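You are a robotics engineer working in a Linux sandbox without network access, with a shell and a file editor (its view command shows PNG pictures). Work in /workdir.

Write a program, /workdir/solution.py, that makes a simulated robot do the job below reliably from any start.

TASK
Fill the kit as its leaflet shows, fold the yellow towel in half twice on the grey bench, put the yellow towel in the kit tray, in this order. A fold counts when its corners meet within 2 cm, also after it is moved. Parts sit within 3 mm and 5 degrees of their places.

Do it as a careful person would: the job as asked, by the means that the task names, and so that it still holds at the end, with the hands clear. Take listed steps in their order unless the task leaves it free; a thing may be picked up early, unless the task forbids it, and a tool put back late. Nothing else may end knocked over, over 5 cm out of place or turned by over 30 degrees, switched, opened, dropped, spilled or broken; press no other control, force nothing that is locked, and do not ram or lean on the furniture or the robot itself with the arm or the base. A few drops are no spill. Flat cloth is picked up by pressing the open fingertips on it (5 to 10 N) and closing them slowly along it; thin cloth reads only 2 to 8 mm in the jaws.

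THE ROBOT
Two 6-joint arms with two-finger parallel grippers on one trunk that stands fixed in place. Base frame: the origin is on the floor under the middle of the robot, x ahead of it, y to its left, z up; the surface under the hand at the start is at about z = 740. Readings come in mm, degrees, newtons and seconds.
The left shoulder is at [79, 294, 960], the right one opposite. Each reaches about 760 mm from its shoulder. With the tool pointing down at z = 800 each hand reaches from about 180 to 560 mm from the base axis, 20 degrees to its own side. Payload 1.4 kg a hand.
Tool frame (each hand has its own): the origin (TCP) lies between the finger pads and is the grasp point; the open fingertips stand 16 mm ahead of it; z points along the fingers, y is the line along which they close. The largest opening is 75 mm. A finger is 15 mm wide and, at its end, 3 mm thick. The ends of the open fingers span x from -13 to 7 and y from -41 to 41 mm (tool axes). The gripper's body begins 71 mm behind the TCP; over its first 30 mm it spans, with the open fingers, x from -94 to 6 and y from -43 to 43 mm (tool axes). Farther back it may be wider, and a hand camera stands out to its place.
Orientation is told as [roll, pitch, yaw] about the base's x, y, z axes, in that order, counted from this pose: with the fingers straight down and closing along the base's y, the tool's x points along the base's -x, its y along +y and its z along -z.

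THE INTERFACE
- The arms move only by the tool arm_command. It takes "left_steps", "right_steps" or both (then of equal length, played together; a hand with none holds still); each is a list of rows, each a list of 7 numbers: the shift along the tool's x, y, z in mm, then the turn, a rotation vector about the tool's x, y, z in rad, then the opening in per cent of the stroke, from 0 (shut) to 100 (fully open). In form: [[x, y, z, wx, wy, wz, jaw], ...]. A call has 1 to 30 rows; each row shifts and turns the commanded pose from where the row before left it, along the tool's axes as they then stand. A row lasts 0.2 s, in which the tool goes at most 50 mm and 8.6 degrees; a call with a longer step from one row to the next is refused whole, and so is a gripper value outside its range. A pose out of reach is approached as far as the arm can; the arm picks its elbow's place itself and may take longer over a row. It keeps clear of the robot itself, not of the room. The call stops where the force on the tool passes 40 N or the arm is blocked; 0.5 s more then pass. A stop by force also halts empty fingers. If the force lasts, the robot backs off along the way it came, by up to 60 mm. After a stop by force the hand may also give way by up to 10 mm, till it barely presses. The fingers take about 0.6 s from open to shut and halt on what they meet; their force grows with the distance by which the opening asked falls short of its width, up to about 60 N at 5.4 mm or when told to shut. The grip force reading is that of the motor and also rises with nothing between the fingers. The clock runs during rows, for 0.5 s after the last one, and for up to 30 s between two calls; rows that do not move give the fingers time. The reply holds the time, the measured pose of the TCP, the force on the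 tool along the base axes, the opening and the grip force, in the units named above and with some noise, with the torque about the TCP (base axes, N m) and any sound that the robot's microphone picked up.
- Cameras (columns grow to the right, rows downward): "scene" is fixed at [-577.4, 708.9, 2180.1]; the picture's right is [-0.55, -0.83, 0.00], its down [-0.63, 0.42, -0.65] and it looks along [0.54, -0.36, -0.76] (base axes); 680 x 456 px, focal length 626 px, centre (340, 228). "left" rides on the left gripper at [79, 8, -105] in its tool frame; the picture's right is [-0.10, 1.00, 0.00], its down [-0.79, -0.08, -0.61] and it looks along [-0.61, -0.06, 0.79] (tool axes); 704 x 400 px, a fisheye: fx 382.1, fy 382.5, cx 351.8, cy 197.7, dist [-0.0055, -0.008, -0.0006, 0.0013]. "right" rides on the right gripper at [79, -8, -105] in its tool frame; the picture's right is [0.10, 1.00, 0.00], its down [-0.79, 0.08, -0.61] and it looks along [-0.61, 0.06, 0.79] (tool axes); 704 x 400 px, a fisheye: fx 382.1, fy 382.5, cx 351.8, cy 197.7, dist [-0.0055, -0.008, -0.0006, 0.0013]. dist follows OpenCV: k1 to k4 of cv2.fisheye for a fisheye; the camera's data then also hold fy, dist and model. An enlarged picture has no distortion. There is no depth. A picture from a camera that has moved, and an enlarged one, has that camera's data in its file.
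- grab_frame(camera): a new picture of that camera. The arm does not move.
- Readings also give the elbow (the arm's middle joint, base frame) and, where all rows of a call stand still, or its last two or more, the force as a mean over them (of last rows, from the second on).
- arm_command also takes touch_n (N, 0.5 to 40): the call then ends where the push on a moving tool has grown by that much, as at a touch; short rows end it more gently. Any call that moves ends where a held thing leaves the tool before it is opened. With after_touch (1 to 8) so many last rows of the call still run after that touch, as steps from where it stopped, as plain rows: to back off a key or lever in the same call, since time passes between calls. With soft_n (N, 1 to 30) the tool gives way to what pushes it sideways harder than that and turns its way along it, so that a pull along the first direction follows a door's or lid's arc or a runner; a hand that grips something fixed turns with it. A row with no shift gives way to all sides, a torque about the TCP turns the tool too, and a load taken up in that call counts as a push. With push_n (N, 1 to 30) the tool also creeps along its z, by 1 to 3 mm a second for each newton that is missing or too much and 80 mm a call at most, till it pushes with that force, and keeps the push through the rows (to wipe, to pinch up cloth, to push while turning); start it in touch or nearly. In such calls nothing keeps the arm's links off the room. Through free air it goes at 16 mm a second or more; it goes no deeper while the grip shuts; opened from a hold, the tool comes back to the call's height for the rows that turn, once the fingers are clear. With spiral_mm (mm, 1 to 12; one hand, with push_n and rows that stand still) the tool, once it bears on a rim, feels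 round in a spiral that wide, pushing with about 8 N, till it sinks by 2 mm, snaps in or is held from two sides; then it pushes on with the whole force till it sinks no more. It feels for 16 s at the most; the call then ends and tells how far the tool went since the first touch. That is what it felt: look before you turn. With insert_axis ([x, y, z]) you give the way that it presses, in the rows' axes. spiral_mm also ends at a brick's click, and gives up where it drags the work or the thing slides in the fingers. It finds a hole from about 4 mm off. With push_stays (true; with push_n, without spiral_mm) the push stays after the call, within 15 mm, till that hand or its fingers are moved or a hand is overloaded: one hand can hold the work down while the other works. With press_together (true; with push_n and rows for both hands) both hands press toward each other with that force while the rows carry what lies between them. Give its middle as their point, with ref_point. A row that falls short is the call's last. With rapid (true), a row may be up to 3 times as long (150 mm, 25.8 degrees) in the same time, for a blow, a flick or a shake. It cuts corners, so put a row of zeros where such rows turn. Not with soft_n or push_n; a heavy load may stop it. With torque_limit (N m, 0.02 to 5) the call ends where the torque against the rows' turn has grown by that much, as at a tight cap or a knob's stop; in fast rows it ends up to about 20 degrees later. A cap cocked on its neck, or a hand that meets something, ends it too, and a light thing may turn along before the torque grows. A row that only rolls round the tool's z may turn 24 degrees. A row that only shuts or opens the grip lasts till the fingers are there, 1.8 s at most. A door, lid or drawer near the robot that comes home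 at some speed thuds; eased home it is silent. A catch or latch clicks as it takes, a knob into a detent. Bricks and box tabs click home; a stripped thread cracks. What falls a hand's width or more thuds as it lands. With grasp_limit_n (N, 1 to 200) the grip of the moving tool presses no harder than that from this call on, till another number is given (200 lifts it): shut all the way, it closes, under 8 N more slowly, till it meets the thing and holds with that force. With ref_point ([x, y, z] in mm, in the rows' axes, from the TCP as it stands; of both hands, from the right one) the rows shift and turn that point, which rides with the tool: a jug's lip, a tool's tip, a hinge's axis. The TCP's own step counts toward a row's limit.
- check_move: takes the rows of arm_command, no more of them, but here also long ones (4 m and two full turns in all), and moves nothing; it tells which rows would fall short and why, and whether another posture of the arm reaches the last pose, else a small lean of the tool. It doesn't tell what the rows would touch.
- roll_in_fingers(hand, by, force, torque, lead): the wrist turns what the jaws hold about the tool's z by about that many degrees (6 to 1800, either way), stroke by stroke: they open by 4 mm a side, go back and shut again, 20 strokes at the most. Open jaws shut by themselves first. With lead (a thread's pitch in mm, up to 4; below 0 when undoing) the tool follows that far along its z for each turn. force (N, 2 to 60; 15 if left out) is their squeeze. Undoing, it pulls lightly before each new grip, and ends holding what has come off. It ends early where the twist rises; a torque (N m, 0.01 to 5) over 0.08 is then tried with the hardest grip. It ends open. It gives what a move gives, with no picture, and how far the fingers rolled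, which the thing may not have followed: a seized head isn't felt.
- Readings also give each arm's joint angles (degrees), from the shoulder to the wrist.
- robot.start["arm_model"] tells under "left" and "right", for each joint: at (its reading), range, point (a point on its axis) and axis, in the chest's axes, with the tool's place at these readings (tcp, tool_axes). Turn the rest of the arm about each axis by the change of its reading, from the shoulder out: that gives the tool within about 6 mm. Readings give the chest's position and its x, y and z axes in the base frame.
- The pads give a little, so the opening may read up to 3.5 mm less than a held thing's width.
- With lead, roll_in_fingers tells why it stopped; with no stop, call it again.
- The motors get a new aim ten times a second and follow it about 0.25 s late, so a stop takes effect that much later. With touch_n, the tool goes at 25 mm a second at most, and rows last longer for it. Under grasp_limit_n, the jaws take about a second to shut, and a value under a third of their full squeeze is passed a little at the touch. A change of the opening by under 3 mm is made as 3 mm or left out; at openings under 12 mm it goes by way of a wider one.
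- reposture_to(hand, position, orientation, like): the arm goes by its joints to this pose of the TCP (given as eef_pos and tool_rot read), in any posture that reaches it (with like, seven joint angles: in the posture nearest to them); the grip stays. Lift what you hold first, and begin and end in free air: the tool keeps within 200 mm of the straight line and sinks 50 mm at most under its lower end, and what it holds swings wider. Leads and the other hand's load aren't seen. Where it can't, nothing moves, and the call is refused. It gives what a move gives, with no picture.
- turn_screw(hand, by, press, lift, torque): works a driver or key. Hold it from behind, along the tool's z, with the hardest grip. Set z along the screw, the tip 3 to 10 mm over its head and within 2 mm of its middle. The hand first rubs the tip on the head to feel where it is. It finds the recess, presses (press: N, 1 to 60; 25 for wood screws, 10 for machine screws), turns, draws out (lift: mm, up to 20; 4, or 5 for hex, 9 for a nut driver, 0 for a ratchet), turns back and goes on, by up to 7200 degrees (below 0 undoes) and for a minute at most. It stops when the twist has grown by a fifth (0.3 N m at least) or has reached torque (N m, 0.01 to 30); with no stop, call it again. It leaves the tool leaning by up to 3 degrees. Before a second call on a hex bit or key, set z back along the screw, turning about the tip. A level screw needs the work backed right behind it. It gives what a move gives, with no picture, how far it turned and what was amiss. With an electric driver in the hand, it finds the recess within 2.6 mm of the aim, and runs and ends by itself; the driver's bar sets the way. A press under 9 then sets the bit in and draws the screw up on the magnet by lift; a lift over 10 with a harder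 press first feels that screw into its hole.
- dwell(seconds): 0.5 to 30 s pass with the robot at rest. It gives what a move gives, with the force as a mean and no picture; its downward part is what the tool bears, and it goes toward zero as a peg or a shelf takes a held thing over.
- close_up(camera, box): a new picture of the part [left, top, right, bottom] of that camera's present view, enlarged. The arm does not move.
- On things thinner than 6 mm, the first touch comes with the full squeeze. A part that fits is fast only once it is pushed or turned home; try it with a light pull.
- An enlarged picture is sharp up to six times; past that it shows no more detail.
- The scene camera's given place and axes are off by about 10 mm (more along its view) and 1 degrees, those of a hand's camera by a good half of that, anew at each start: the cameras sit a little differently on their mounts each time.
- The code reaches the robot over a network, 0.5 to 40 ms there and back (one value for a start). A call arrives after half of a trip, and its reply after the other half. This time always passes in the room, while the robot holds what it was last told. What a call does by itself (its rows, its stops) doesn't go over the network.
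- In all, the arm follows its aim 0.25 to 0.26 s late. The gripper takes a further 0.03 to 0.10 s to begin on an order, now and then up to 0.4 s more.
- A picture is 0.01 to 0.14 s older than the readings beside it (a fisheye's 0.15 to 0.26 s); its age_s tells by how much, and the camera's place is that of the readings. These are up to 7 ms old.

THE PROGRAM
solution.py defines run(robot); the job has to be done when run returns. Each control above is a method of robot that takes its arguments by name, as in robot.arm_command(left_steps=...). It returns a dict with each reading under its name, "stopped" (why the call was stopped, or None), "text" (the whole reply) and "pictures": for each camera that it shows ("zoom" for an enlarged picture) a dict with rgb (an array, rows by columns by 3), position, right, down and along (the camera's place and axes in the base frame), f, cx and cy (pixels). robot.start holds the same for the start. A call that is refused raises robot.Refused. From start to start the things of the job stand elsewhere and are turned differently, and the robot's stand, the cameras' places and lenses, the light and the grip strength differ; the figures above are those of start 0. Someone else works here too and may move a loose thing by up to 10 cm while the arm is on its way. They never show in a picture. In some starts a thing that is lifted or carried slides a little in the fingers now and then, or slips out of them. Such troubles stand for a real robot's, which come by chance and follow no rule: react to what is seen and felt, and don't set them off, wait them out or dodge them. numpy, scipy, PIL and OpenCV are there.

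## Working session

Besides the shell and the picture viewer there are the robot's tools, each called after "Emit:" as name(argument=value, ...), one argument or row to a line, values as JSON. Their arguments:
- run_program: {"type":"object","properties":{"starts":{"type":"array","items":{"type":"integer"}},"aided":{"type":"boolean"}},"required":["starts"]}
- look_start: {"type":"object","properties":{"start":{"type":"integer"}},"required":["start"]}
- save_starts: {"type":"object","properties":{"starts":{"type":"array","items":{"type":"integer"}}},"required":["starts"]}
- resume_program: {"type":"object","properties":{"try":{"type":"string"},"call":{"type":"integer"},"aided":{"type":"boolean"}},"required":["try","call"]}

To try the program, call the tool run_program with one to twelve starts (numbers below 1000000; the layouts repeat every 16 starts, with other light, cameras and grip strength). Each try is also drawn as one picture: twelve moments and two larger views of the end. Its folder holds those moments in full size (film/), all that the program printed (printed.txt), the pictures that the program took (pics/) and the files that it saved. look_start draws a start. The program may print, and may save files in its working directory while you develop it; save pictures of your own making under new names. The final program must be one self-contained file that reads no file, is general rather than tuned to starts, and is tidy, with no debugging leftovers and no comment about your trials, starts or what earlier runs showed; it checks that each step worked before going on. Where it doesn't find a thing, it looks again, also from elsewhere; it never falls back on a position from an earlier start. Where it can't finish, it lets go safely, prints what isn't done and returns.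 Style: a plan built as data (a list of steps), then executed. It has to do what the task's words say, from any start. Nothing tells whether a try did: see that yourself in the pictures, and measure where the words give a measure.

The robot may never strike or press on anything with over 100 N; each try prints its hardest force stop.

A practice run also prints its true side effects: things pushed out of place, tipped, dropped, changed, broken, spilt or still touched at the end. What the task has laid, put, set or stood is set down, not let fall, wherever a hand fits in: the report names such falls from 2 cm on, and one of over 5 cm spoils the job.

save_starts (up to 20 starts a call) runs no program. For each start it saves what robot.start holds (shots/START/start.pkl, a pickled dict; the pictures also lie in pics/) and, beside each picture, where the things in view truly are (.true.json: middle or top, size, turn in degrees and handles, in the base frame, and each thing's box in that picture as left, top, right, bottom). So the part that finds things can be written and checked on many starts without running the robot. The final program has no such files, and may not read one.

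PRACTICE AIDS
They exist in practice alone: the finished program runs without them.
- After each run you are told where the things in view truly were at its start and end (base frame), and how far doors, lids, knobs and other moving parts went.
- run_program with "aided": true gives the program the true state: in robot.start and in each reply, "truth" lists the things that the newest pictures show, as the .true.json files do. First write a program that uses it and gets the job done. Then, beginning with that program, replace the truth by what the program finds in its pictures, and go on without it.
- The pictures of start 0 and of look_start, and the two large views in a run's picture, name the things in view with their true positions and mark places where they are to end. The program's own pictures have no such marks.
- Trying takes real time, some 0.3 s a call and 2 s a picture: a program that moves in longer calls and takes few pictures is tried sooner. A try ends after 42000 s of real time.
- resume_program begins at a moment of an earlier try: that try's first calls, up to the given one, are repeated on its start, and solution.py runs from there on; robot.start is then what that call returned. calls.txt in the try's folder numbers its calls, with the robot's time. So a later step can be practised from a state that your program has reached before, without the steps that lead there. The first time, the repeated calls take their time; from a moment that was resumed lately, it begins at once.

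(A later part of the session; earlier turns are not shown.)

View /workdir/dev/v1.png

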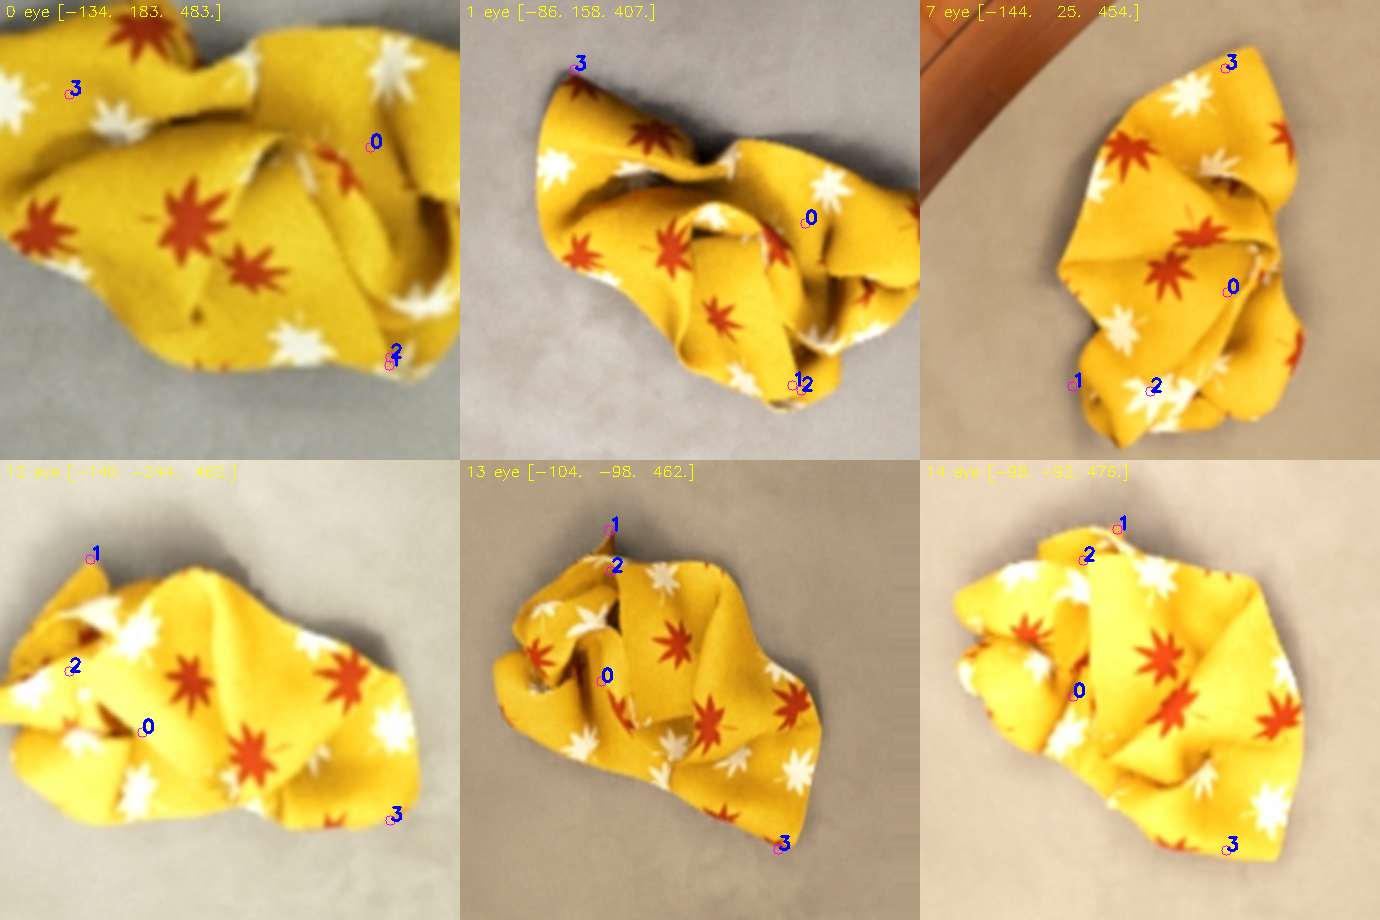

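```bash
cd /workdir; wc -l src/*.py src_ridge/* ; cat src/a_base.py
```

```text
   495 src/a_base.py
   158 src/b_tray.py
   209 src/c_cell.py
   281 src/d_parts.py
    81 src/e_leaflet.py
   298 src/f_kit.py
   174 src/g_towel.py
   266 src/h_cloth.py
   203 src/i_fold.py
    83 src/j_plan.py
   492 src_ridge/a_base.py
   158 src_ridge/b_tray.py
   209 src_ridge/c_cell.py
   279 src_ridge/d_parts.py
    81 src_ridge/e_leaflet.py
   298 src_ridge/f_kit.py
   161 src_ridge/g_towel.py
   231 src_ridge/h_cloth.py
   190 src_ridge/i_fold.py
    82 src_ridge/j_plan.py
  4429 total
"""Fill the printing kit, fold the yellow towel twice and lay it in the kit tray.

Lengths are in mm. Places are given in the bench frame: its origin lies on the bench under the
middle of the tray as first found, x points to the tray's empty bay, y to the left and z up.
"""
import copy
import itertools
import re
from collections import Counter
from dataclasses import dataclass
from typing import Callable

import cv2
import numpy as np
from scipy import ndimage
from scipy.optimize import least_squares, linear_sum_assignment
from scipy.spatial.transform import Rotation

HANDS = ("left", "right")
BENCH_HEIGHT = 740.0
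STROKE = 75.0
FINGERTIP = 16.0
LONGEST_ROW = (49.0, 8.4)
UP = np.array([0.0, 0.0, 1.0])
FINGERS_DOWN = np.diag([-1.0, 1.0, -1.0])


class Failure(Exception):
    """A step that could not be done."""


# ---------------------------------------------------------------- geometry

def turn(vector):
    return Rotation.from_rotvec(vector).as_matrix()


def turn_vector(matrix):
    return Rotation.from_matrix(matrix).as_rotvec()


def yawed(degrees):
    return turn(np.radians(degrees) * UP)


def pose(position, axes=np.eye(3)):
    result = np.zeros(np.broadcast_shapes(np.shape(position)[:-1], axes.shape[:-2]) + (4, 4))
    result[..., :3, :3], result[..., :3, 3], result[..., 3, 3] = axes, position, 1
    return result


def twist(values):
    """The pose made of a shift and a rotation vector in degrees."""
    return pose(values[:3], turn(np.radians(values[3:])))


def inverse(frame):
    return np.linalg.inv(frame)


def apply(frame, points):
    return np.asarray(points, float) @ frame[:3, :3].T + frame[:3, 3]


def apply_each(frames, points):
    return points @ np.swapaxes(frames[..., :3, :3], -1, -2) + frames[..., None, :3, 3]


def shifted(frame, shift):
    return pose(shift) @ frame


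def at_height(frame, z):
    return shifted(frame, (z - frame[2, 3]) * UP)


def blend(first, second, share):
    axes = first[:3, :3] @ turn(share * turn_vector(first[:3, :3].T @ second[:3, :3]))
    return pose(first[:3, 3] + share * (second[:3, 3] - first[:3, 3]), axes)


def gap(first, second):
    """Distance and angle (degrees) between two poses."""
    step = inverse(first) @ second
    return length(step[:3, 3]), np.degrees(length(turn_vector(step[:3, :3])))


def length(vector):
    return np.linalg.norm(vector, axis=-1)


def unit(vector):
    return vector / (length(vector)[..., None] + 1e-12)


def outside(*excesses):
    """Distance from a box, given how far a point lies beyond each pair of its faces."""
    excess = np.stack(np.broadcast_arrays(*excesses), -1)
    return length(np.maximum(excess, 0)) + np.minimum(excess.max(-1), 0)


def left_of(vector):
    return np.stack([-vector[..., 1], vector[..., 0]], -1)


def heading(vector):
    return np.degrees(np.arctan2(vector[..., 1], vector[..., 0]))


def toward(degrees):
    return np.stack([np.cos(np.radians(degrees)), np.sin(np.radians(degrees))], -1)


def wrapped(degrees, period=360):
    return (degrees + period / 2) % period - period / 2


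def raised(xy, z=0.0):
    xy = np.asarray(xy, float)[..., :2]
    return np.concatenate([xy, np.full(xy.shape[:-1] + (1,), z)], -1)


def levelled(frame):
    """The frame as it would stand upright on the bench."""
    return pose(raised(frame[:3, 3]), yawed(heading(frame[:3, 0])))


def grid(low, high, step):
    xs, ys = (np.arange(a, b + step / 2, step) for a, b in zip(low, high))
    return np.stack(np.meshgrid(xs, ys, indexing="ij"), -1)


def hand_axes(yaw, lean=0.0, roll=0.0):
    """Fingers down, closing across `yaw`; they lean toward `yaw` and roll toward its left."""
    angles = np.stack(np.broadcast_arrays(yaw, roll, np.negative(lean)), -1)
    return Rotation.from_euler("ZXY", angles, degrees=True).as_matrix() @ FINGERS_DOWN


# ---------------------------------------------------------------- cameras

def sample(image, pixels):
    pixels = np.asarray(pixels, np.float32)
    rows = pixels.reshape(-1, 1, 2) if pixels.ndim == 2 else pixels
    values = cv2.remap(image, rows[..., 0], rows[..., 1], cv2.INTER_LINEAR)
    return values[:, 0] if pixels.ndim == 2 else values


def gripper_hulls(opening, back=58):
    """Corner points of both fingers and of their rail, in the tool frame."""
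    inner = opening / 2
    finger = np.array([[7, inner, 16], [7, inner + 3, 16], [-13, inner, 16], [-13, inner + 3, 16],
                       [7, inner, -52], [7, inner + 28, -52], [-back, inner, -52], [-back, inner + 28, -52]])
    half = max(inner + 28, 45)
    rail = np.array(list(itertools.product((7, -94), np.linspace(-half, half, 5), (-56, -100))))
    return [finger, finger * [1, -1, 1], rail]


class View:
    """A picture with its lens and its camera's pose."""

    def __init__(self, picture, frame=None):
        axes = np.array([picture["right"], picture["down"], picture["along"]]).T
        self.read_frame = pose(picture["position"], turn(turn_vector(axes)))
        self.frame = self.read_frame if frame is None else frame
        self.rgb = np.asarray(picture["rgb"], np.uint8)
        self.size = np.array(self.rgb.shape[1::-1])
        self.focal = np.array([picture["f"], picture.get("fy", picture["f"])])
        self.centre = np.array([picture["cx"], picture["cy"]]) - 0.5
        self.fisheye = np.r_[picture["dist"][::-1], 1] if picture.get("model") == "fisheye" else None
        self.clear = np.ones(self.rgb.shape[:2], np.float32)

    @property
    def eye(self):
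        return self.frame[:3, 3]

    def pixels(self, local):
        """Pixels of points given in the camera's own axes."""
        if self.fisheye is None:
            return local[..., :2] / np.maximum(local[..., 2:], 1.0) * self.focal + self.centre
        angle = np.arctan2(length(local[..., :2]), local[..., 2])[..., None]
        return unit(local[..., :2]) * angle * np.polyval(self.fisheye, angle ** 2) * self.focal + self.centre

    def project(self, points):
        return self.pixels(apply(inverse(self.frame), points))

    def rays(self, pixels):
        flat = (np.asarray(pixels, float) - self.centre) / self.focal
        radius = length(flat)[..., None]
        angle = np.arctan(radius)
        for _ in range(0 if self.fisheye is None else 6):
            angle = radius / np.polyval(self.fisheye, angle ** 2)
        return np.concatenate([unit(flat) * np.sin(angle), np.cos(angle)], -1) @ self.frame[:3, :3].T

    def onto(self, pixels, z):
        rays = self.rays(pixels)
        return self.eye + rays * (z - self.eye[2]) / np.minimum(rays[..., 2:], -1e-3)

    def hide(self, points, margin):
        """Mark the outline of these points as hidden."""
        hull = cv2.convexHull(np.clip(self.project(points), -9000, 9000).astype(np.int32))
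        cv2.fillConvexPoly(self.clear, hull, 0)
        cv2.polylines(self.clear, [hull], True, 0, max(1, int(2 * margin)))

    def colours(self, points):
        """The colour seen at each point, and whether the point is in plain view."""
        pixels = self.project(points)
        return sample(self.rgb, pixels), sample(self.clear, pixels) > 0.99


# ---------------------------------------------------------------- arms

class Arm:
    """Kinematics of one arm, with the errors of its readings as learnt from its camera.

    Angles are those of the six moving joints in radians, counted from a straight, level arm.
    """

    JOINTS = [0, 1, 3, 4, 5, 6]
    # Expected size of the errors: stand (mm, degrees), joints 2 to 6, camera mount, sag.
    ERROR_SIZE = np.array([60, 60, 4, 0.5, 0.5, 10, 0.5, 0.7, 3, 3, 3, 6, 6, 6, 0.5, 0.5, 0.5,
                           0.4, 0.4, 0.4, 0.3])
    USUAL_SAG = np.array([0.4, -0.2, 0.9, 0.4])
    STIFFNESS = np.array([80, 80, 80, 10, 10, 10]) * 1000.0
    FRICTION = np.radians([0.15, 0.4, 0.35, 0.28, 0.1, 0.2])
    # Balls (tool frame x, y, z, radius) that the robot keeps off its own body.
    GUARD = np.array([[x, side * y, z, radius] for side in (-1, 1) for x, y, z, radius in (
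        (-9, 3, 4, 32), (-80, 27, -65, 27), (-5, 35, -58, 21), (-94, 18, -97, 8),
        (91, 9, -127, 12), (-45, 0, -168, 35))])
    # Radii of the same balls, of the wrist's two motors and of the arm behind them, that the two arms keep apart.
    BALL_RADII = np.array([15, 9, 9, 12, 17, 43] * 2 + [42, 53] + [40] * 4 + [55] * 3)

    def __init__(self, hand, start):
        model = start["arm_model"][hand]
        chest = np.array(start["chest position"])
        points = np.array(model["point"])[self.JOINTS] + chest
        tool = pose(model["tcp"] + chest, turn(turn_vector(np.array(model["tool_axes"]).T)))
        wrist = points[5] + tool[:3, 2] * ((points[4] - points[5]) @ tool[:3, 2])
        self.hand = hand
        self.pivot = raised(points[0], points[1][2])
        self.links = length(np.diff([self.pivot, *points[1:4], wrist], axis=0))
        self.wrist = apply(inverse(tool), wrist)
        mirrored = -np.sign(model["axis"][0][2])
        travel = np.radians(np.array(model["range"]).T - model["at"])[:, self.JOINTS]
        self.limits = self.inverse_kinematics(tool) + np.sort(travel * [mirrored, 1, 1, 1, mirrored, mirrored], 0)
        self.lens = View(start["pictures"][hand])
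        self.jaw = STROKE
        self.note(start)
        self.forget_command()
        self.read_mount = inverse(self.read_tool) @ self.lens.read_frame
        self.rough_stand = pose(-BENCH_HEIGHT * UP)
        self.set_errors(np.zeros(len(self.ERROR_SIZE)))
        self.calibrated = False

    def note(self, reply):
        if self.hand + "_eef_pos" in reply:
            axes = Rotation.from_euler("xyz", reply[self.hand + "_tool_rot"], degrees=True).as_matrix()
            self.read_tool = pose(reply[self.hand + "_eef_pos"], axes @ FINGERS_DOWN)
            self.width = reply[self.hand + "_width"]

    def forget_command(self):
        self.command, self.lead = self.read_tool, np.zeros(6)

    def rows_through(self, tools, openings):
        """Command rows through these poses, one each; every joint is led by as much as friction holds it back."""
        commands, last = [self.command], self.inverse_kinematics(self.command) - self.lead
        for angles in self.allowed(self.angles_for(np.array(tools))):
            self.lead, last = np.clip(self.lead + 4 * (angles - last), -self.FRICTION, self.FRICTION), angles
            command = self.forward_kinematics(angles + self.lead)
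            commands.append(blend(commands[-1], command, 1 / max(1, *np.divide(gap(commands[-1], command), LONGEST_ROW))))
        self.command = commands[-1]
        steps = inverse(commands[:-1]) @ commands[1:]
        jaws = np.broadcast_to(openings, len(tools)) * 100 / STROKE
        rows = np.c_[steps[:, :3, 3], turn_vector(steps[:, :3, :3]), np.clip(jaws, 0, 100)]
        return np.where(abs(rows) < 1e-8, 0, rows)

    def set_errors(self, errors):
        self.errors = errors
        self.stand = self.rough_stand @ pose(self.pivot) @ twist(errors[:6]) @ pose(-self.pivot)
        self.offsets = np.radians(np.r_[0, errors[6:11]])
        self.mount = self.read_mount @ twist(errors[11:17])
        self.sag = np.radians(self.USUAL_SAG + errors[17:])

    def inverse_kinematics(self, tool):
        wrist = tool[..., :3, :3] @ self.wrist + tool[..., :3, 3] - self.pivot
        azimuth = np.arctan2(wrist[..., 1], wrist[..., 0])
        axes = turn(-azimuth[..., None] * UP) @ tool[..., :3, :3] @ FINGERS_DOWN
        pitch = np.arctan2(axes[..., 0, 2], axes[..., 2, 2]) + np.pi / 2
        offset, upper, fore, hand = self.links
        out = length(wrist[..., :2]) - offset - hand * np.cos(pitch)
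        down = -wrist[..., 2] - hand * np.sin(pitch)
        elbow = np.arccos(np.clip((out ** 2 + down ** 2 - upper ** 2 - fore ** 2) / (2 * upper * fore), -1, 1))
        shoulder = np.arctan2(down, out) - np.arctan2(fore * np.sin(elbow), upper + fore * np.cos(elbow))
        return np.stack([-azimuth, shoulder, elbow, pitch - shoulder - elbow,
                         -np.arcsin(np.clip(axes[..., 1, 2], -1, 1)),
                         np.arctan2(axes[..., 1, 0], axes[..., 1, 1])], -1)

    def forward_kinematics(self, angles):
        slopes = np.cumsum(angles[..., 1:4], -1)
        out, down = self.links[0] + np.cos(slopes) @ self.links[1:], np.sin(slopes) @ self.links[1:]
        wrist = np.stack([out * np.cos(angles[..., 0]), -out * np.sin(angles[..., 0]), -down], -1)
        hand = Rotation.from_euler("YXZ", np.concatenate([slopes[..., 2:] - np.pi / 2, angles[..., 4:]], -1))
        axes = turn(-angles[..., :1] * UP) @ hand.as_matrix() @ FINGERS_DOWN
        return pose(self.pivot + wrist - axes @ self.wrist, axes)

    def deviation(self, angles):
        """True joint angles less the read ones."""
        levers = np.cos(np.cumsum(angles[..., 1:4], -1))
        side, pitch = angles[..., 4], angles[..., 1:4].sum(-1)
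        loads = np.stack([levers @ [1, 0.7, 0.3] - 1, levers[..., 1:] @ [1, 0.4] - 1,
                          levers[..., 2] * (0.4 + 0.6 * np.cos(side)), -np.sin(side) * np.sin(pitch)], -1)
        result = np.zeros_like(angles) + self.offsets
        result[..., 1:5] += self.sag * loads
        return result

    def true_pose(self, read_tool):
        angles = self.inverse_kinematics(read_tool)
        return self.stand @ self.forward_kinematics(angles + self.deviation(angles))

    def angles_for(self, tool):
        """The joint readings at which the tool truly has this pose."""
        angles = self.inverse_kinematics(inverse(self.stand) @ tool)
        return angles - self.deviation(angles - self.deviation(angles))

    def allowed(self, angles):
        """The nearest angles that keep off the joints' ends and off a stretched elbow."""
        return np.clip(angles, self.limits[0] + np.radians([1, 1, 22, 1, 1, 1]), self.limits[1] - np.radians(1))

    def slack(self, tool):
        """Degrees left to the nearest joint limit or to a stretched elbow; negative out of reach."""
        angles = self.angles_for(np.asarray(tool))
        room = np.minimum(angles - self.limits[0], self.limits[1] - angles).min(-1)
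        return np.degrees(np.minimum(room, angles[..., 2] - np.radians(16)))

    def body_room(self, tool):
        """Distance of the hand from the robot's own platform, shoulders and mast."""
        x, y, z = np.moveaxis(apply_each(inverse(self.stand) @ tool, self.GUARD[:, :3]), -1, 0)
        platform = outside(x - 158, abs(y) - 432, abs(z - 828) - 33)
        shoulders = outside(np.hypot(x - 60, abs(y) - 300) - 55, abs(z - 920) - 60)
        return (np.min([platform, shoulders, np.hypot(x, y) - 60], 0) - self.GUARD[:, 3]).min(-1)

    def balls(self, tools):
        """The middles of the balls that cover the hand and the arm, for each tool pose."""
        angles = self.angles_for(tools)
        slopes = np.cumsum(angles[:, 1:4], -1)
        slopes = np.c_[slopes, slopes[:, 2] - np.pi / 2]
        stations = np.subtract.outer([4, 2.15, 1.8, 1.6, 1.4, 1.2, 1, 0.75, 0.5], np.arange(4))
        links = (np.r_[self.links[1:], 64] * np.clip(stations, 0, 1)).T
        out, down = self.links[0] + np.cos(slopes) @ links, np.sin(slopes) @ links
        forearm = np.stack([out * np.cos(angles[:, :1]), -out * np.sin(angles[:, :1]), -down], -1)
        return np.concatenate([apply_each(tools, self.GUARD[:, :3]), apply(self.stand, self.pivot + forearm)], 1)

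    def preloaded(self, tool, force):
        """The pose to aim at so that the fingertips, held at `tool`, exert this force."""
        angles = self.angles_for(tool)
        tips = self.true_pose(self.forward_kinematics(angles + 1e-4 * np.eye(7, 6))) @ [0, 0, FINGERTIP, 1]
        torques = (tips[:6, :3] - tips[6, :3]) @ force / 1e-4
        return self.true_pose(self.forward_kinematics(angles + torques / self.STIFFNESS))

    @property
    def tool(self):
        return self.true_pose(self.read_tool)

    @property
    def aim(self):
        """Where the tool was last sent."""
        return self.true_pose(self.forward_kinematics(self.inverse_kinematics(self.command) - self.lead))

    @property
    def shoulder(self):
        return apply(self.stand, self.pivot)

    def bearing(self, point):
        return heading(np.asarray(point)[..., :2] - self.shoulder[:2])

    def outline(self, opening):
        """Points on the outside of the hand and its camera, in the tool frame."""
        camera = self.mount[:3, 3] + np.array(list(itertools.product((-18, 22), (-20, 20), (-24, 8))))
        wrist = self.wrist + np.array(list(itertools.product((-55, 55), (-55, 55), (0,))))
        return np.vstack(gripper_hulls(opening) + [camera, wrist])

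    def joint_path(self, tools):
        """Poses a row apart that lead through these poses with the joints turning evenly."""
        corners = self.allowed(self.angles_for(np.array(tools)))
        angles = np.vstack([np.linspace(*ends, 200) for ends in zip(corners, corners[1:])])
        fine = self.true_pose(self.forward_kinematics(angles))
        steps = inverse(fine[:-1]) @ fine[1:]
        effort = np.cumsum(np.maximum(length(steps[:, :3, 3]) / 38, length(turn_vector(steps[:, :3, :3])) / 0.11))
        return fine[1:][np.searchsorted(effort, np.linspace(0, effort[-1], int(effort[-1]) + 2)[1:])]

    def calibrate(self, sightings):
        """Fit the errors to pairs of read and true camera poses; returns each pair's misfit."""
        read, true = (np.array(frames) for frames in zip(*sightings))
        if len(sightings) == 1:
            self.rough_stand = levelled(true[0]) @ inverse(levelled(read[0])) @ pose(-BENCH_HEIGHT * UP)
        ahead = pose([0, 0, 220])

        def misfits(errors):
            self.set_errors(errors)
            off = inverse(true @ ahead) @ self.true_pose(read @ inverse(self.read_mount)) @ self.mount @ ahead
            return np.c_[off[:, :3, 3] / 0.5, np.degrees(turn_vector(off[:, :3, :3])) / 0.15]

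        def residuals(errors):
            return np.r_[misfits(errors).ravel(), errors / self.ERROR_SIZE]

        best = least_squares(residuals, self.errors, x_scale=self.ERROR_SIZE, method="lm", ftol=1e-4)
        return np.sqrt(np.mean(misfits(best.x) ** 2, 1))


def arms_apart(first, second):
    """The room between two arms, each given with its tool poses, for every pair of poses."""
    ones, others = (arm.balls(tools) for arm, tools in (first, second))
    distances = length(ones[:, None, :, None] - others[:, None])
    return (distances - np.add.outer(Arm.BALL_RADII, Arm.BALL_RADII)).min((2, 3))


class Rig:
    """Moves the arms and takes pictures, all in the bench frame."""

    def __init__(self, robot):
        self.robot = robot
        self.left, self.right = self.arms = [Arm(hand, robot.start) for hand in HANDS]

    def other(self, arm):
        return self.right if arm is self.left else self.left

    def call(self, control, **arguments):
        reply = getattr(self.robot, control)(**arguments)
        for arm in self.arms:
            arm.note(reply)
        return reply

    def play(self, rows, **options):
        """Send rows for one or both arms; returns why they were stopped, if they were."""
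        steps = {arm.hand + "_steps": values.tolist() for arm, values in rows.items()}
        reply = self.call("arm_command", **steps, **options)
        for arm, values in rows.items():
            arm.jaw = values[-1, 6] * STROKE / 100
            if reply["stopped"] or f"{arm.hand} hand out of reach" in reply["text"]:
                arm.forget_command()
        return reply["stopped"]

    def follow(self, paths, openings=None, **options):
        """Take each arm through its poses, a row each; cloth that brushes off the fingers does not end the move."""
        done, count = 0, max(map(len, paths.values()))
        jaws = {arm: np.broadcast_to(arm.jaw if openings is None else openings, count) for arm in paths}
        while done < count:
            part = slice(done, done + 30)
            stopped = self.play({arm: arm.rows_through(paths[arm][part], jaws[arm][part]) for arm in paths}, **options)
            loss = re.search(r"row (\d+).*left the tool", stopped or "")
            if stopped and not loss:
                return
            done += max(int(loss[1]) - 1, 1) if loss else 30

    def move(self, paths, step=39.0, rest=0, **options):
        """Take each arm in straight lines through its poses, the arms keeping time."""
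        corners = {arm: [arm.aim, *path] for arm, path in paths.items()}
        fine = {arm: [] for arm in paths}
        for k in range(max(map(len, paths.values()))):
            spans = np.array([gap(*path[k:k + 2]) for path in corners.values()])
            count = max(1, int(np.ceil((spans / [step, 6.5]).max())))
            for arm, path in corners.items():
                fine[arm] += [blend(*path[k:k + 2], (i + 1) / count) for i in range(count)]
        self.follow({arm: path + path[-1:] * rest for arm, path in fine.items()}, **options)

    def settle(self, goals, tolerance=1.5, tries=3):
        """Make up for what friction leaves undone."""
        for _ in range(tries):
            misses = {arm: (goal - arm.tool)[:3, 3] for arm, goal in goals.items()}
            SETTLE.append(round(float(max(map(length, misses.values()))), 1))
            if max(map(length, misses.values())) <= tolerance:
                return
            self.move({arm: [shifted(arm.aim, 0.7 * miss)] for arm, miss in misses.items()}, step=3, rest=1)

    def set_jaws(self, openings, **options):
        self.play({arm: np.array([[0] * 6 + [100 * openings[arm] / STROKE]] * 2) for arm in openings}, **options)

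    def bear_down(self, arms, newtons):
        """Press on what the hands touch with this force."""
        self.move({arm: [arm.preloaded(arm.tool, -newtons * UP)] for arm in arms}, step=6, rest=1)

    def look(self, arm, at=None):
        """A picture from the hand's camera, enlarged round the points `at` if given."""
        if at is None:
            picture = self.call("grab_frame", camera=arm.hand)["pictures"][arm.hand]
        else:
            pixels = arm.lens.pixels(apply(inverse(arm.tool @ arm.mount), at))
            low = np.clip(pixels.min(0), 0, arm.lens.size - 40)
            high = np.clip(pixels.max(0), low + 40, arm.lens.size)
            box = [int(value) for value in (*low, *high)]
            picture = self.call("close_up", camera=arm.hand, box=box)["pictures"]["zoom"]
        view = View(picture)
        view.frame = arm.tool @ arm.mount @ inverse(arm.read_tool @ arm.read_mount) @ view.read_frame
        for hull in gripper_hulls(arm.width):
            view.hide(apply(arm.tool, hull), view.focal[0] * (0.02 if arm.calibrated else 0.06))
        return view
```

```bash
cd /workdir; cat src/g_towel.py
```

```text
# ---------------------------------------------------------------- seeing the towel

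TOWEL_SIDE = 320.0
CELL = 2.0
# The doubled towel is laid at this heading, so that neither fold needs one hand right behind the other.
SLANT = 35.0


@dataclass
class Corner:
    """A corner of an outline: its tip, where its two sides would meet, their angle and the heading that halves it."""

    tip: np.ndarray
    apex: np.ndarray
    angle: float
    inward: float

    @property
    def bluntness(self):
        return float((self.tip - self.apex) @ toward(self.inward))

    @property
    def doubt(self):
        """How unlike one of the towel's own corners it is."""
        return abs(self.angle - 88) / (15 if self.angle > 88 else 30) + max(self.bluntness - 6, 0) / 5

    def hem(self, side):
        """The place and the axis for a pinch across the side that leaves the corner (1) or leads to it (-1).

        A pinch across the corner itself would leave a dog-ear.
        """
        along = self.inward - side * self.angle / 2
        return self.tip + 27 * toward(along) + 14 * toward(along + 90 * side), along + 90 * side


class Shape:
    """The towel's outline on the bench: points a cell apart, running anticlockwise, and its share of the open towel's area."""

    def __init__(self, mask, origin, convex):
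        contours = cv2.findContours(np.uint8(mask), cv2.RETR_EXTERNAL, cv2.CHAIN_APPROX_NONE)[0]
        contour = max(contours, key=cv2.contourArea)
        contour = cv2.convexHull(contour, clockwise=True) if convex else contour
        points = origin + CELL * contour[:, 0, ::-1]
        run = np.cumsum(length(points - np.roll(points, 1, 0)))
        points = [np.interp(np.arange(0, run[-1], CELL), run, axis, period=run[-1]) for axis in points.T]
        self.points = ndimage.gaussian_filter1d(points, 1.2, mode="wrap").T
        self.share = cv2.contourArea(contour) * (CELL / TOWEL_SIDE) ** 2

    def corners(self):
        def chord(first, last):
            return unit(np.roll(self.points, -last, 0) - np.roll(self.points, -first, 0))

        bend = wrapped(heading(chord(0, 14)) - heading(chord(-14, 0)))
        corners = []
        for k in np.flatnonzero((bend > 28) & (bend == ndimage.maximum_filter1d(bend, 31, mode="wrap"))):
            near, before, after = np.roll(self.points, 12 - k, 0)[:25], chord(-28, -12)[k], chord(12, 28)[k]
            angle = 180 - wrapped(heading(after) - heading(before))
            inward = heading(after) + angle / 2
            apex = near[0] + before * np.linalg.lstsq(np.c_[before, after], near[-1] - near[0], rcond=0.1)[0][0]
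            corners.append(Corner(near[np.argmin(near @ toward(inward))], apex, angle, inward))
        return corners

    def quadrangle(self):
        """The corners of the outline's rectangle: near right, far right, far left and near left."""
        frame, size, _ = self.rectangle()
        apexes = apply(frame, raised(size / 2 * [[-1, -1], [1, -1], [1, 1], [-1, 1]]))[:, :2]
        return [Corner(self.points[np.argmin(length(self.points - apex))], apex, 90, heading(frame[:3, 0]) + 45 + 90 * k)
                for k, apex in enumerate(apexes)]

    def rectangle(self):
        """The rectangle along the outline's sides: its frame, its size and how far the outline strays from it."""
        middle, size, yaw = cv2.minAreaRect(np.float32(self.points))

        def strays(values):
            x, y, _ = apply(inverse(pose(raised(values[:2]), yawed(values[2]))), raised(self.points)).T
            return outside(abs(x) - values[3] / 2, abs(y) - values[4] / 2)

        usual = SLANT / 2 + wrapped(yaw - SLANT / 2, 90)
        size = size[::-1] if round((yaw - usual) / 90) % 2 else size
        best = least_squares(strays, [*middle, usual, *size], loss="cauchy", f_scale=2.0).x
        return pose(raised(best[:2]), yawed(best[2])), best[3:], abs(strays(best)).max()


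def local_mean(values, mask, spread):
    weights = cv2.GaussianBlur(np.float32(mask), (0, 0), spread / CELL)
    return cv2.GaussianBlur(np.float32(values * mask), (0, 0), spread / CELL) / (weights + 1e-9)


def towel_cells(work, view, cells):
    """Which cells of the bench this picture shows, and which of them the towel covers."""
    for order, frame in known_frames(work, None).items():
        view.hide(body_points(order.kind, frame, 3), 2)
    for arm in work.arms:
        for middle in arm.balls(arm.tool[None])[0, -7:]:
            if apply(inverse(view.frame), middle)[2] > 70:
                view.hide(middle + 55 * np.r_[view.frame[:3, :2].T, -view.frame[:3, :2].T], 6)
    pixels = view.project(cells)
    colours = sample(balanced(work, view), pixels)
    seen = (sample(view.clear, pixels) > 0.99) & (unit(view.eye - cells)[..., 2] > 0.55)
    seen &= work.leaflet_room(cells) > 4
    view.hide(tray_box(work.tray), 3)
    on_bench = seen & (sample(view.clear, pixels) > 0.99)
    saturation = length(chroma(colours)) * seen
    dyed = on_bench & (saturation > 0.55 * np.median(np.r_[saturation[on_bench & (saturation > 0.33)], 0.6]))
    dyed = cv2.morphologyEx(np.uint8(dyed), cv2.MORPH_OPEN, np.ones((3, 3))) > 0
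    away = ndimage.distance_transform_edt(~dyed) * CELL
    red, green, blue = np.moveaxis(colours, -1, 0)
    cloth, bench = local_mean(red, dyed, 16), local_mean(red, on_bench & (away > 12), 20)
    white = on_bench & (away < 22) & (red > np.maximum((cloth + bench) / 2, 1.1 * bench))
    # The tray's wood is yellowish too, but pale where it is lit.
    yellowness = np.maximum(green - blue, red - green) * seen
    in_tray = ~on_bench & (yellowness > 0.62 * np.median(np.r_[yellowness[yellowness > 0.5], [0.8] * 500]))
    return seen, dyed | white | in_tray


def see_towel(work, level=2.0, convex=False):
    """Look at the towel from above, first where it is expected, till all its outline is seen."""
    cells = raised(grid(*BENCH + [[4], [-4]], CELL), level)
    unknown = (work.leaflet_room(cells) > 12) & (parts_room(work, cells, None) > 40)
    mask, votes = np.zeros(cells.shape[:2], bool), np.zeros(cells.shape[:2])
    wanted = work.towel_area
    for _ in range(10):
        wanted = wanted[work.random.permutation(len(wanted))[:80]]
        arm = min(work.arms, key=lambda arm: length(wanted.mean(0) + [0, 200, 0] - arm.shoulder))
        work.park(work.other(arm))
        if not work.face(arm, wanted, border=14, within=650, steepness=0.72).any() and mask.any():
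            break
        work.tag = 'towel'
        seen, cloth = towel_cells(work, work.look(arm), cells)
        votes, unknown = votes + 2 * cloth - seen, unknown & ~seen
        mask = ndimage.binary_fill_holes(ndimage.binary_closing(votes > 0, iterations=2))
        labels, _ = ndimage.label(ndimage.binary_opening(mask, iterations=2))
        sizes = np.bincount(labels.ravel(), minlength=2)[1:] * CELL ** 2
        mask = (labels == np.argmax(sizes) + 1) & (sizes.max() > 2500)
        away = ndimage.distance_transform_edt(~mask) * CELL * mask.any()
        if (unknown & ~mask & (away < 7)).sum() < 10:
            break
        wanted = cells[unknown & (away < 70)]
    if not mask.any():
        raise Failure("the towel is nowhere to be seen")
    work.towel = Shape(mask, cells[0, 0, :2], convex)
    work.towel_area = cells[(away > 10) & (away < 20)]
    VIEWS[-1].update(shape=work.towel.points)
    show(work)


def lying_end(work, guess, width, *lifted):
    """The frame of the strip's end, with x along the strip, as both hands see it past the points `lifted`."""
    cells = apply(guess, raised(grid([-80, -width / 2 - 50], [60, width / 2 + 50], CELL), 2))
    points, covered = [], []
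    for arm in work.arms:
        work.tag = 'snap'
        view = work.look(arm)
        for hull in lifted:
            view.hide(hull, 4)
        seen, cloth = towel_cells(work, view, cells)
        points.append(cells[seen])
        covered.append(cloth[seen])
    points, covered = np.concatenate(points), np.concatenate(covered)

    def frame(values):
        return guess @ pose(raised(values[:2]), yawed(values[2]))

    def misfits(values, blur):
        x, y, _ = apply(inverse(frame(values)), points).T
        return np.r_[0.5 - 0.5 * np.tanh(outside(-x, abs(y) - width / 2) / blur) - covered, 0.01 * values]

    values = np.zeros(3)
    for blur in (12, 3):
        values = least_squares(misfits, values, args=(blur,)).x
    log('lying end', values, len(points), covered.mean(), np.mean(abs(misfits(values, 1)) > 0.5), apply(frame(values), [0, -width / 2, 0]))
    return frame(values)
```

```bash
cd /workdir; cat src/h_cloth.py
```

```text
# ---------------------------------------------------------------- handling cloth

# For so many layers of cloth: the fingertips' force on them, the opening to ask for, and the width of a good hold.
PINCHES = {1: (10, 0.5, 1.0), 2: (12, 2.5, 3.9)}
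INSET, CREEP = 28.0, 3.0
# Turns of a hand about the axes of a hanger, those that disturb the cloth least coming first.
NUDGE_COST = np.array([1, 0.3, 1.3])
NUDGES = np.array(sorted(itertools.product(range(-72, 73, 8), repeat=3), key=lambda angles: length(NUDGE_COST * angles)))
IMPOSSIBLE = 1000


def tip_pose(place, axes):
    """The hand's pose with the lowest edge of its fingertips at this place."""
    drop = np.minimum(axes[..., 2, 0] * 7, axes[..., 2, 0] * -13)
    return pose(place - FINGERTIP * axes[..., 2] - drop[..., None] * UP, axes)


def hand_room(work, arm, tools, opening=20.0):
    """How freely the hand can take each pose; negative where it cannot."""
    room = np.minimum(arm.slack(tools) - 2, arm.body_room(tools) - 8)
    shape = hand_points(arm, opening)
    points, margin = apply_each(tools[room > 0], shape), np.where(shape[:, 2] > -20, -10, 8)
    rooms = [points[..., 2] - margin, work.leaflet_room(points) - 10, work.tray_room(points) - margin / 2,
             parts_room(work, points, None) - 4]
    room[room > 0] = np.minimum(room[room > 0], np.min(rooms, (0, 2), initial=10))
    return room


def cheapest(choices):
    """Given each hand's poses with their costs: the best set in which the arms keep apart, and its cost."""
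    picks = {arm: np.argsort(costs)[:90] for arm, (_, costs) in choices.items()}
    tools, costs = ([choices[arm][column][pick] for arm, pick in picks.items()] for column in (0, 1))
    total = costs[0]
    if len(choices) == 2:
        total = np.add.outer(*costs) + crowding(arms_apart(*zip(choices, tools)) / 2)
    best = np.unravel_index(np.argmin(total), total.shape)
    return {arm: poses[k] for arm, poses, k in zip(choices, tools, best)}, total[best]


def crowding(room):
    """The cost of having so little room."""
    return 5 * np.maximum(5 - room, 0) + IMPOSSIBLE * (room <= 0)


def eased(work, tools, bar=np.eye(4)):
    """The poses nearest to these that the hands can take with their fingertips in the same places."""
    for count, enough in ((1, 15), (300, IMPOSSIBLE), (len(NUDGES), np.inf)):
        turns = bar[:3, :3] @ turn(np.radians(NUDGES[:count])) @ bar[:3, :3].T
        choices = {}
        for arm, tool in tools.items():
            poses = pose(apply(tool, FINGERTIP * UP), turns @ tool[:3, :3]) @ pose(-FINGERTIP * UP)
            choices[arm] = poses, length(NUDGES[:count] * NUDGE_COST) + crowding(hand_room(work, arm, poses))
        best, cost = cheapest(choices)
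        if cost < enough:
            break
    return best


def pinches(work, arm, place, axes, yaws, tilt=0.0):
    """Poses with their costs for a pinch along one of the headings `axes`, the middle one for choice.

    The hand faces roughly one of the `yaws`; `tilt` lowers the finger at the back.
    """
    axis, yaw, lean = (values.ravel() for values in np.meshgrid(axes, yaws, np.arange(-30, 55, 3)))
    tilts = turn(np.radians(tilt) * raised(toward(axis - 90)))
    tools = tip_pose(place, tilts @ hand_axes(axis + 90 * np.sign(wrapped(yaw - axis)), lean))
    room = np.minimum(hand_room(work, arm, tools, 55), arm.slack(shifted(tools, 40 * UP)))
    return tools, abs(lean) + 1.7 * abs(axis - np.mean(axes)) + 12 * abs(arm.angles_for(tools)[:, 5]) + crowding(room)


def plan_pinch(work, places, axes, yaws, play=0, tilt=0.0):
    """The best hands and poses for pinches at one or two places on the bench, or None."""
    places, slews = raised(places), np.arange(-play, play + 1, 10)
    places[:, 2] = TRAY_FLOOR * (work.tray_room(places + UP) < 0)
    teams = [arms for arms in itertools.permutations(work.arms, len(places))
             if (places[0] - places[-1]) @ (arms[0].shoulder - arms[-1].shoulder) >= 0]
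    plans = [cheapest({arm: pinches(work, arm, place, axis + slews, yaw, tilt)
                       for arm, place, axis, yaw in zip(arms, places, axes, yaws)}) for arms in teams]
    tools, cost = min(plans, key=lambda plan: plan[1])
    return tools if cost < IMPOSSIBLE else None


def has_cloth(arm):
    return arm.width > arm.jaw + 0.5


def hover(work, tools, opening):
    """Bring the open hands over these poses, each from its own side."""
    for arm in work.arms:
        if arm not in tools:
            work.park(arm)
    above = eased(work, {arm: work.outward(arm, shifted(tools[arm], 85 * UP), 120 * (len(tools) - 1)) for arm in tools})
    for arm in sorted(above, key=work.is_parked):
        arm.jaw = opening
        work.reach(arm, above[arm], 120)
    work.move({arm: [shifted(tool, 55 * UP)] for arm, tool in tools.items()}, step=20, rest=1)


def pinch(work, tools, layers=1, pinned=np.zeros(3)):
    """Press the hovering fingertips on the cloth and gather it."""
    opening = max(arm.jaw for arm in tools)
    work.move({arm: [shifted(tool, 12 * UP)] for arm, tool in tools.items()}, step=20, rest=1)
    work.move({arm: [shifted(tool, UP)] for arm, tool in tools.items()}, step=6)
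    force, shut, _ = PINCHES[layers]
    work.bear_down(tools, force)
    work_jaws(work, tools, [*np.arange(shut, opening - 3, 4)[::-1], shut], pinned)
    say(work, 'pinned', {a: apply(a.tool, 16 * UP) - apply(t, 16 * UP) - (opening - a.width) / 2 * pinned for a, t in tools.items()})
    say(work, 'shut')
    if not all(map(has_cloth, tools)):
        raise Failure("the fingers did not catch the cloth")


def work_jaws(work, arms, openings, pinned):
    """Take the jaws through these openings; the finger on the side `pinned` stays in its place."""
    paths = {}
    for arm in arms:
        way = unit(arm.aim[:3, 1] * [1, 1, bool(pinned[2])])
        paths[arm] = [shifted(arm.aim, (arm.jaw - opening) / 2 * np.sign(way @ pinned) * way) for opening in openings]
    work.follow(paths, openings, grasp_limit_n=200)


def take_near_edge(work, layers, depth, yaws, trailing):
    """Gather `depth` of the towel at its near corners, and lift it.

    The hands' `yaws` and the hanger's `trailing` side are counted from the way into the cloth.
    Returns the hanger, and how much cloth each hand has gathered.
    """
    frame, size, _ = work.towel.rectangle()
    edge, inward, opening = frame @ pose([-size[0] / 2, 0, 0]), frame[:2, 0], depth + 14
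    places = apply(edge, [[depth - opening / 2, side * (size[1] / 2 - INSET), 0] for side in (1, -1)])
    tools = plan_pinch(work, places, [heading(inward)] * 2, heading(inward) + np.array(yaws), tilt=1.5)
    if tools is None:
        raise Failure("the towel's near corners cannot be reached")
    log('edge', [(a.hand, round(heading(-t[:3, 0])), round(-t[2, 0] * 57)) for a, t in tools.items()])
    hover(work, tools, opening)
    seen = lying_end(work, edge, size[1])
    tools = {arm: seen @ inverse(edge) @ tool for arm, tool in tools.items()}
    pinch(work, tools, layers, raised(inward))
    flaps = {arm: apply(inverse(seen) @ arm.tool, FINGERTIP * UP)[0] + CREEP for arm in tools}
    hanger = Hanger(work, tools, heading(inward) + trailing)
    hanger.go([shifted(hanger.frame, raised(8 * inward, 35))], 10, 2)
    log('flaps', list(flaps.values()))
    say(work, 'lifted')
    if min(arm.width for arm in tools) < PINCHES[layers][2]:
        raise Failure("the fingers did not catch every layer")
    hanger.go([shifted(hanger.frame, raised(50 * inward, 115)), shifted(hanger.frame, raised(100 * inward, 255))])
    return hanger, flaps


def take_crease(work):
    """Raise the folded towel's crease with the left hand, so that the right can take all layers by their faces."""
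    (left, right), (frame, size, _) = work.arms, work.towel.rectangle()
    crease, axis, inward = frame @ pose([-size[0] / 2, 0, 0]), heading(frame[:3, 0]), frame[:3, 0]
    tools, cost = cheapest({left: pinches(work, left, apply(crease, [42, 50, 45]), axis, (axis - 90, axis + 90), 2),
                            right: pinches(work, right, apply(crease, [42, -2, 33]), axis, axis - 90, 50)})
    log('crease', cost, [(a.hand, round(heading(-t[:3, 0])), round(-t[2, 0] * 57)) for a, t in tools.items()])
    if cost >= IMPOSSIBLE:
        raise Failure("the folded towel cannot be reached")
    bite = {left: shifted(tools[left], -22 * inward - 45 * UP)}
    hover(work, bite, 64)
    pinch(work, bite, 1, inward)
    work.move({left: [tools[left]]}, step=8)
    say(work, 'raised')
    right.jaw = 56
    work.reach(right, shifted(tools[right], 50 * UP - 70 * inward), 80)
    work.move({right: [shifted(tools[right], 3 * UP - 45 * inward)]}, step=10, rest=1)
    say(work, 'before')
    work.move({right: [shifted(tools[right], 2 * UP)]}, step=8, rest=1)
    say(work, 'under')
    work.set_jaws({right: PINCHES[2][1]})
    say(work, 'taken')
    work.set_jaws({left: 30})
    work.move({left: [shifted(left.tool, 60 * UP), work.outward(left, shifted(left.tool, 90 * UP), 100)]}, step=15)
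    work.park(left)
    say(work, 'alone')
    if right.width < 3.6:
        raise Failure("the fingers did not catch all layers")
    return Hanger(work, [right], axis)


class Hanger:
    """The hands that hold the cloth, moved as one rigid bar.

    The bar's frame lies midway between the fingertips, with y along the bar; the cloth trails along x.
    """

    def __init__(self, work, arms, trailing):
        tips = [apply(arm.tool, FINGERTIP * UP) for arm in arms]
        if len(tips) == 2:
            trailing += wrapped(heading(tips[0] - tips[1]) + 90 - trailing, 180)
        self.work = work
        self.frame = pose(raised(np.mean(tips, 0)), yawed(trailing))
        self.hands = {arm: inverse(at_height(self.frame, tip[2])) @ arm.tool for arm, tip in zip(arms, tips)}
        self.sides = {arm: np.sign(round(apply(hand, FINGERTIP * UP)[1])) for arm, hand in self.hands.items()}

    @property
    def place(self):
        return self.frame[:2, 3]

    @property
    def loaded(self):
        return all(map(has_cloth, self.hands))

    def go(self, frames, step=25.0, rest=0):
        """Carry the bar through these frames."""
        stations = [eased(self.work, {arm: frame @ hand for arm, hand in self.hands.items()}, frame) for frame in frames]
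        self.work.move({arm: [tools[arm] for tools in stations] for arm in self.hands}, step, rest)
        self.frame = frames[-1]

    def widen(self, distance):
        self.hands = {arm: shifted(hand, [0, self.sides[arm] * distance / 2, 0]) for arm, hand in self.hands.items()}

    def tighten(self):
        """Draw the hands apart till the cloth holds them back; returns how far apart they are then."""
        for _ in range(10):
            self.widen(24)
            self.go([self.frame], 6, 1)
            asked, span = (length(np.subtract(*(apply(tool, FINGERTIP * UP) for tool in tools)))
                           for tools in (self.hands.values(), [arm.tool for arm in self.hands]))
            if asked - span > 11 or not self.loaded:
                break
        log('taut', asked, span)
        self.widen(span - asked - 3)
        return span

    def lay(self, end, hang, run_up=np.inf):
        """Lay the cloth, which hangs that far down, on what is under the frame `end`, and let go there."""
        stations = [(min(1.07 * hang + 25, run_up), hang + 25, 0), (min(1.07 * hang, run_up - 15), 0.97 * hang, 0),
                    (0.8 * hang, 0.8 * hang, 0), (0.47 * hang, 0.47 * hang + 5, 10), (20, 28, 30), (0, 10, 35)]
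        frames = [end @ twist([x, 0, z, 0, -tilt, 0]) for x, z, tilt in stations]
        self.go(frames[:1], rest=3)
        say(self.work, 'hung')
        self.go(frames[1:], rest=1)
        self.work.set_jaws({arm: 22 for arm in self.hands})
        self.go([end @ twist([-22, 0, 55, 0, -30, 0])], 15)
        self.widen(90)
        self.go([end @ twist([-10, 0, 110, 0, -10, 0])])
        say(self.work, 'laid')
        self.work.expect_towel(end, [-35, -180], [hang + 45, 180])

    def put_down(self, end, flaps):
        """Let go so that the cloth which each hand has gathered unfolds onto the y axis of the frame `end`."""
        slope, flap = np.polyfit([apply(self.hands[arm], FINGERTIP * UP)[1] for arm in flaps], list(flaps.values()), 1)
        line = end @ pose([flap, 0, 0], turn(-slope * UP))
        self.go([line @ twist([8, 0, 36, 0, -20, 0]), line @ twist([0, 0, 21, 0, -27, 0])], 10, 1)
        say(self.work, 'down')
        work_jaws(self.work, self.hands, [10, 22, 36, 50, 50], end[:3, 0])
        say(self.work, 'open')
        self.go([line @ twist([-25, 0, 70, 0, -25, 0])], 15)
        self.widen(90)
        self.go([line @ pose([-10, 0, 120])])


def pat(work, corner, sweep=False):
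    """Press a corner of the cloth flat; with `sweep`, first brush it outward in case it has turned over."""
    way = toward(corner.inward)
    tools = plan_pinch(work, [corner.apex + 18 * way], [corner.inward], [corner.inward + np.array([-90, 90])], 80)
    if tools:
        stations = [(48, 40), (48, 7), (26, 9), (8, 14), (-2, 8), (-4, 3)] if sweep else [(0, 25), (0, 4)]
        hover(work, tools, 0)
        work.move({arm: [shifted(tool, raised(x * way, z)) for x, z in stations] for arm, tool in tools.items()}, 7, 1)
        work.bear_down(tools, 4)
        say(work, 'pat')
        work.move({arm: [shifted(tool, 60 * UP)] for arm, tool in tools.items()}, step=12)
```

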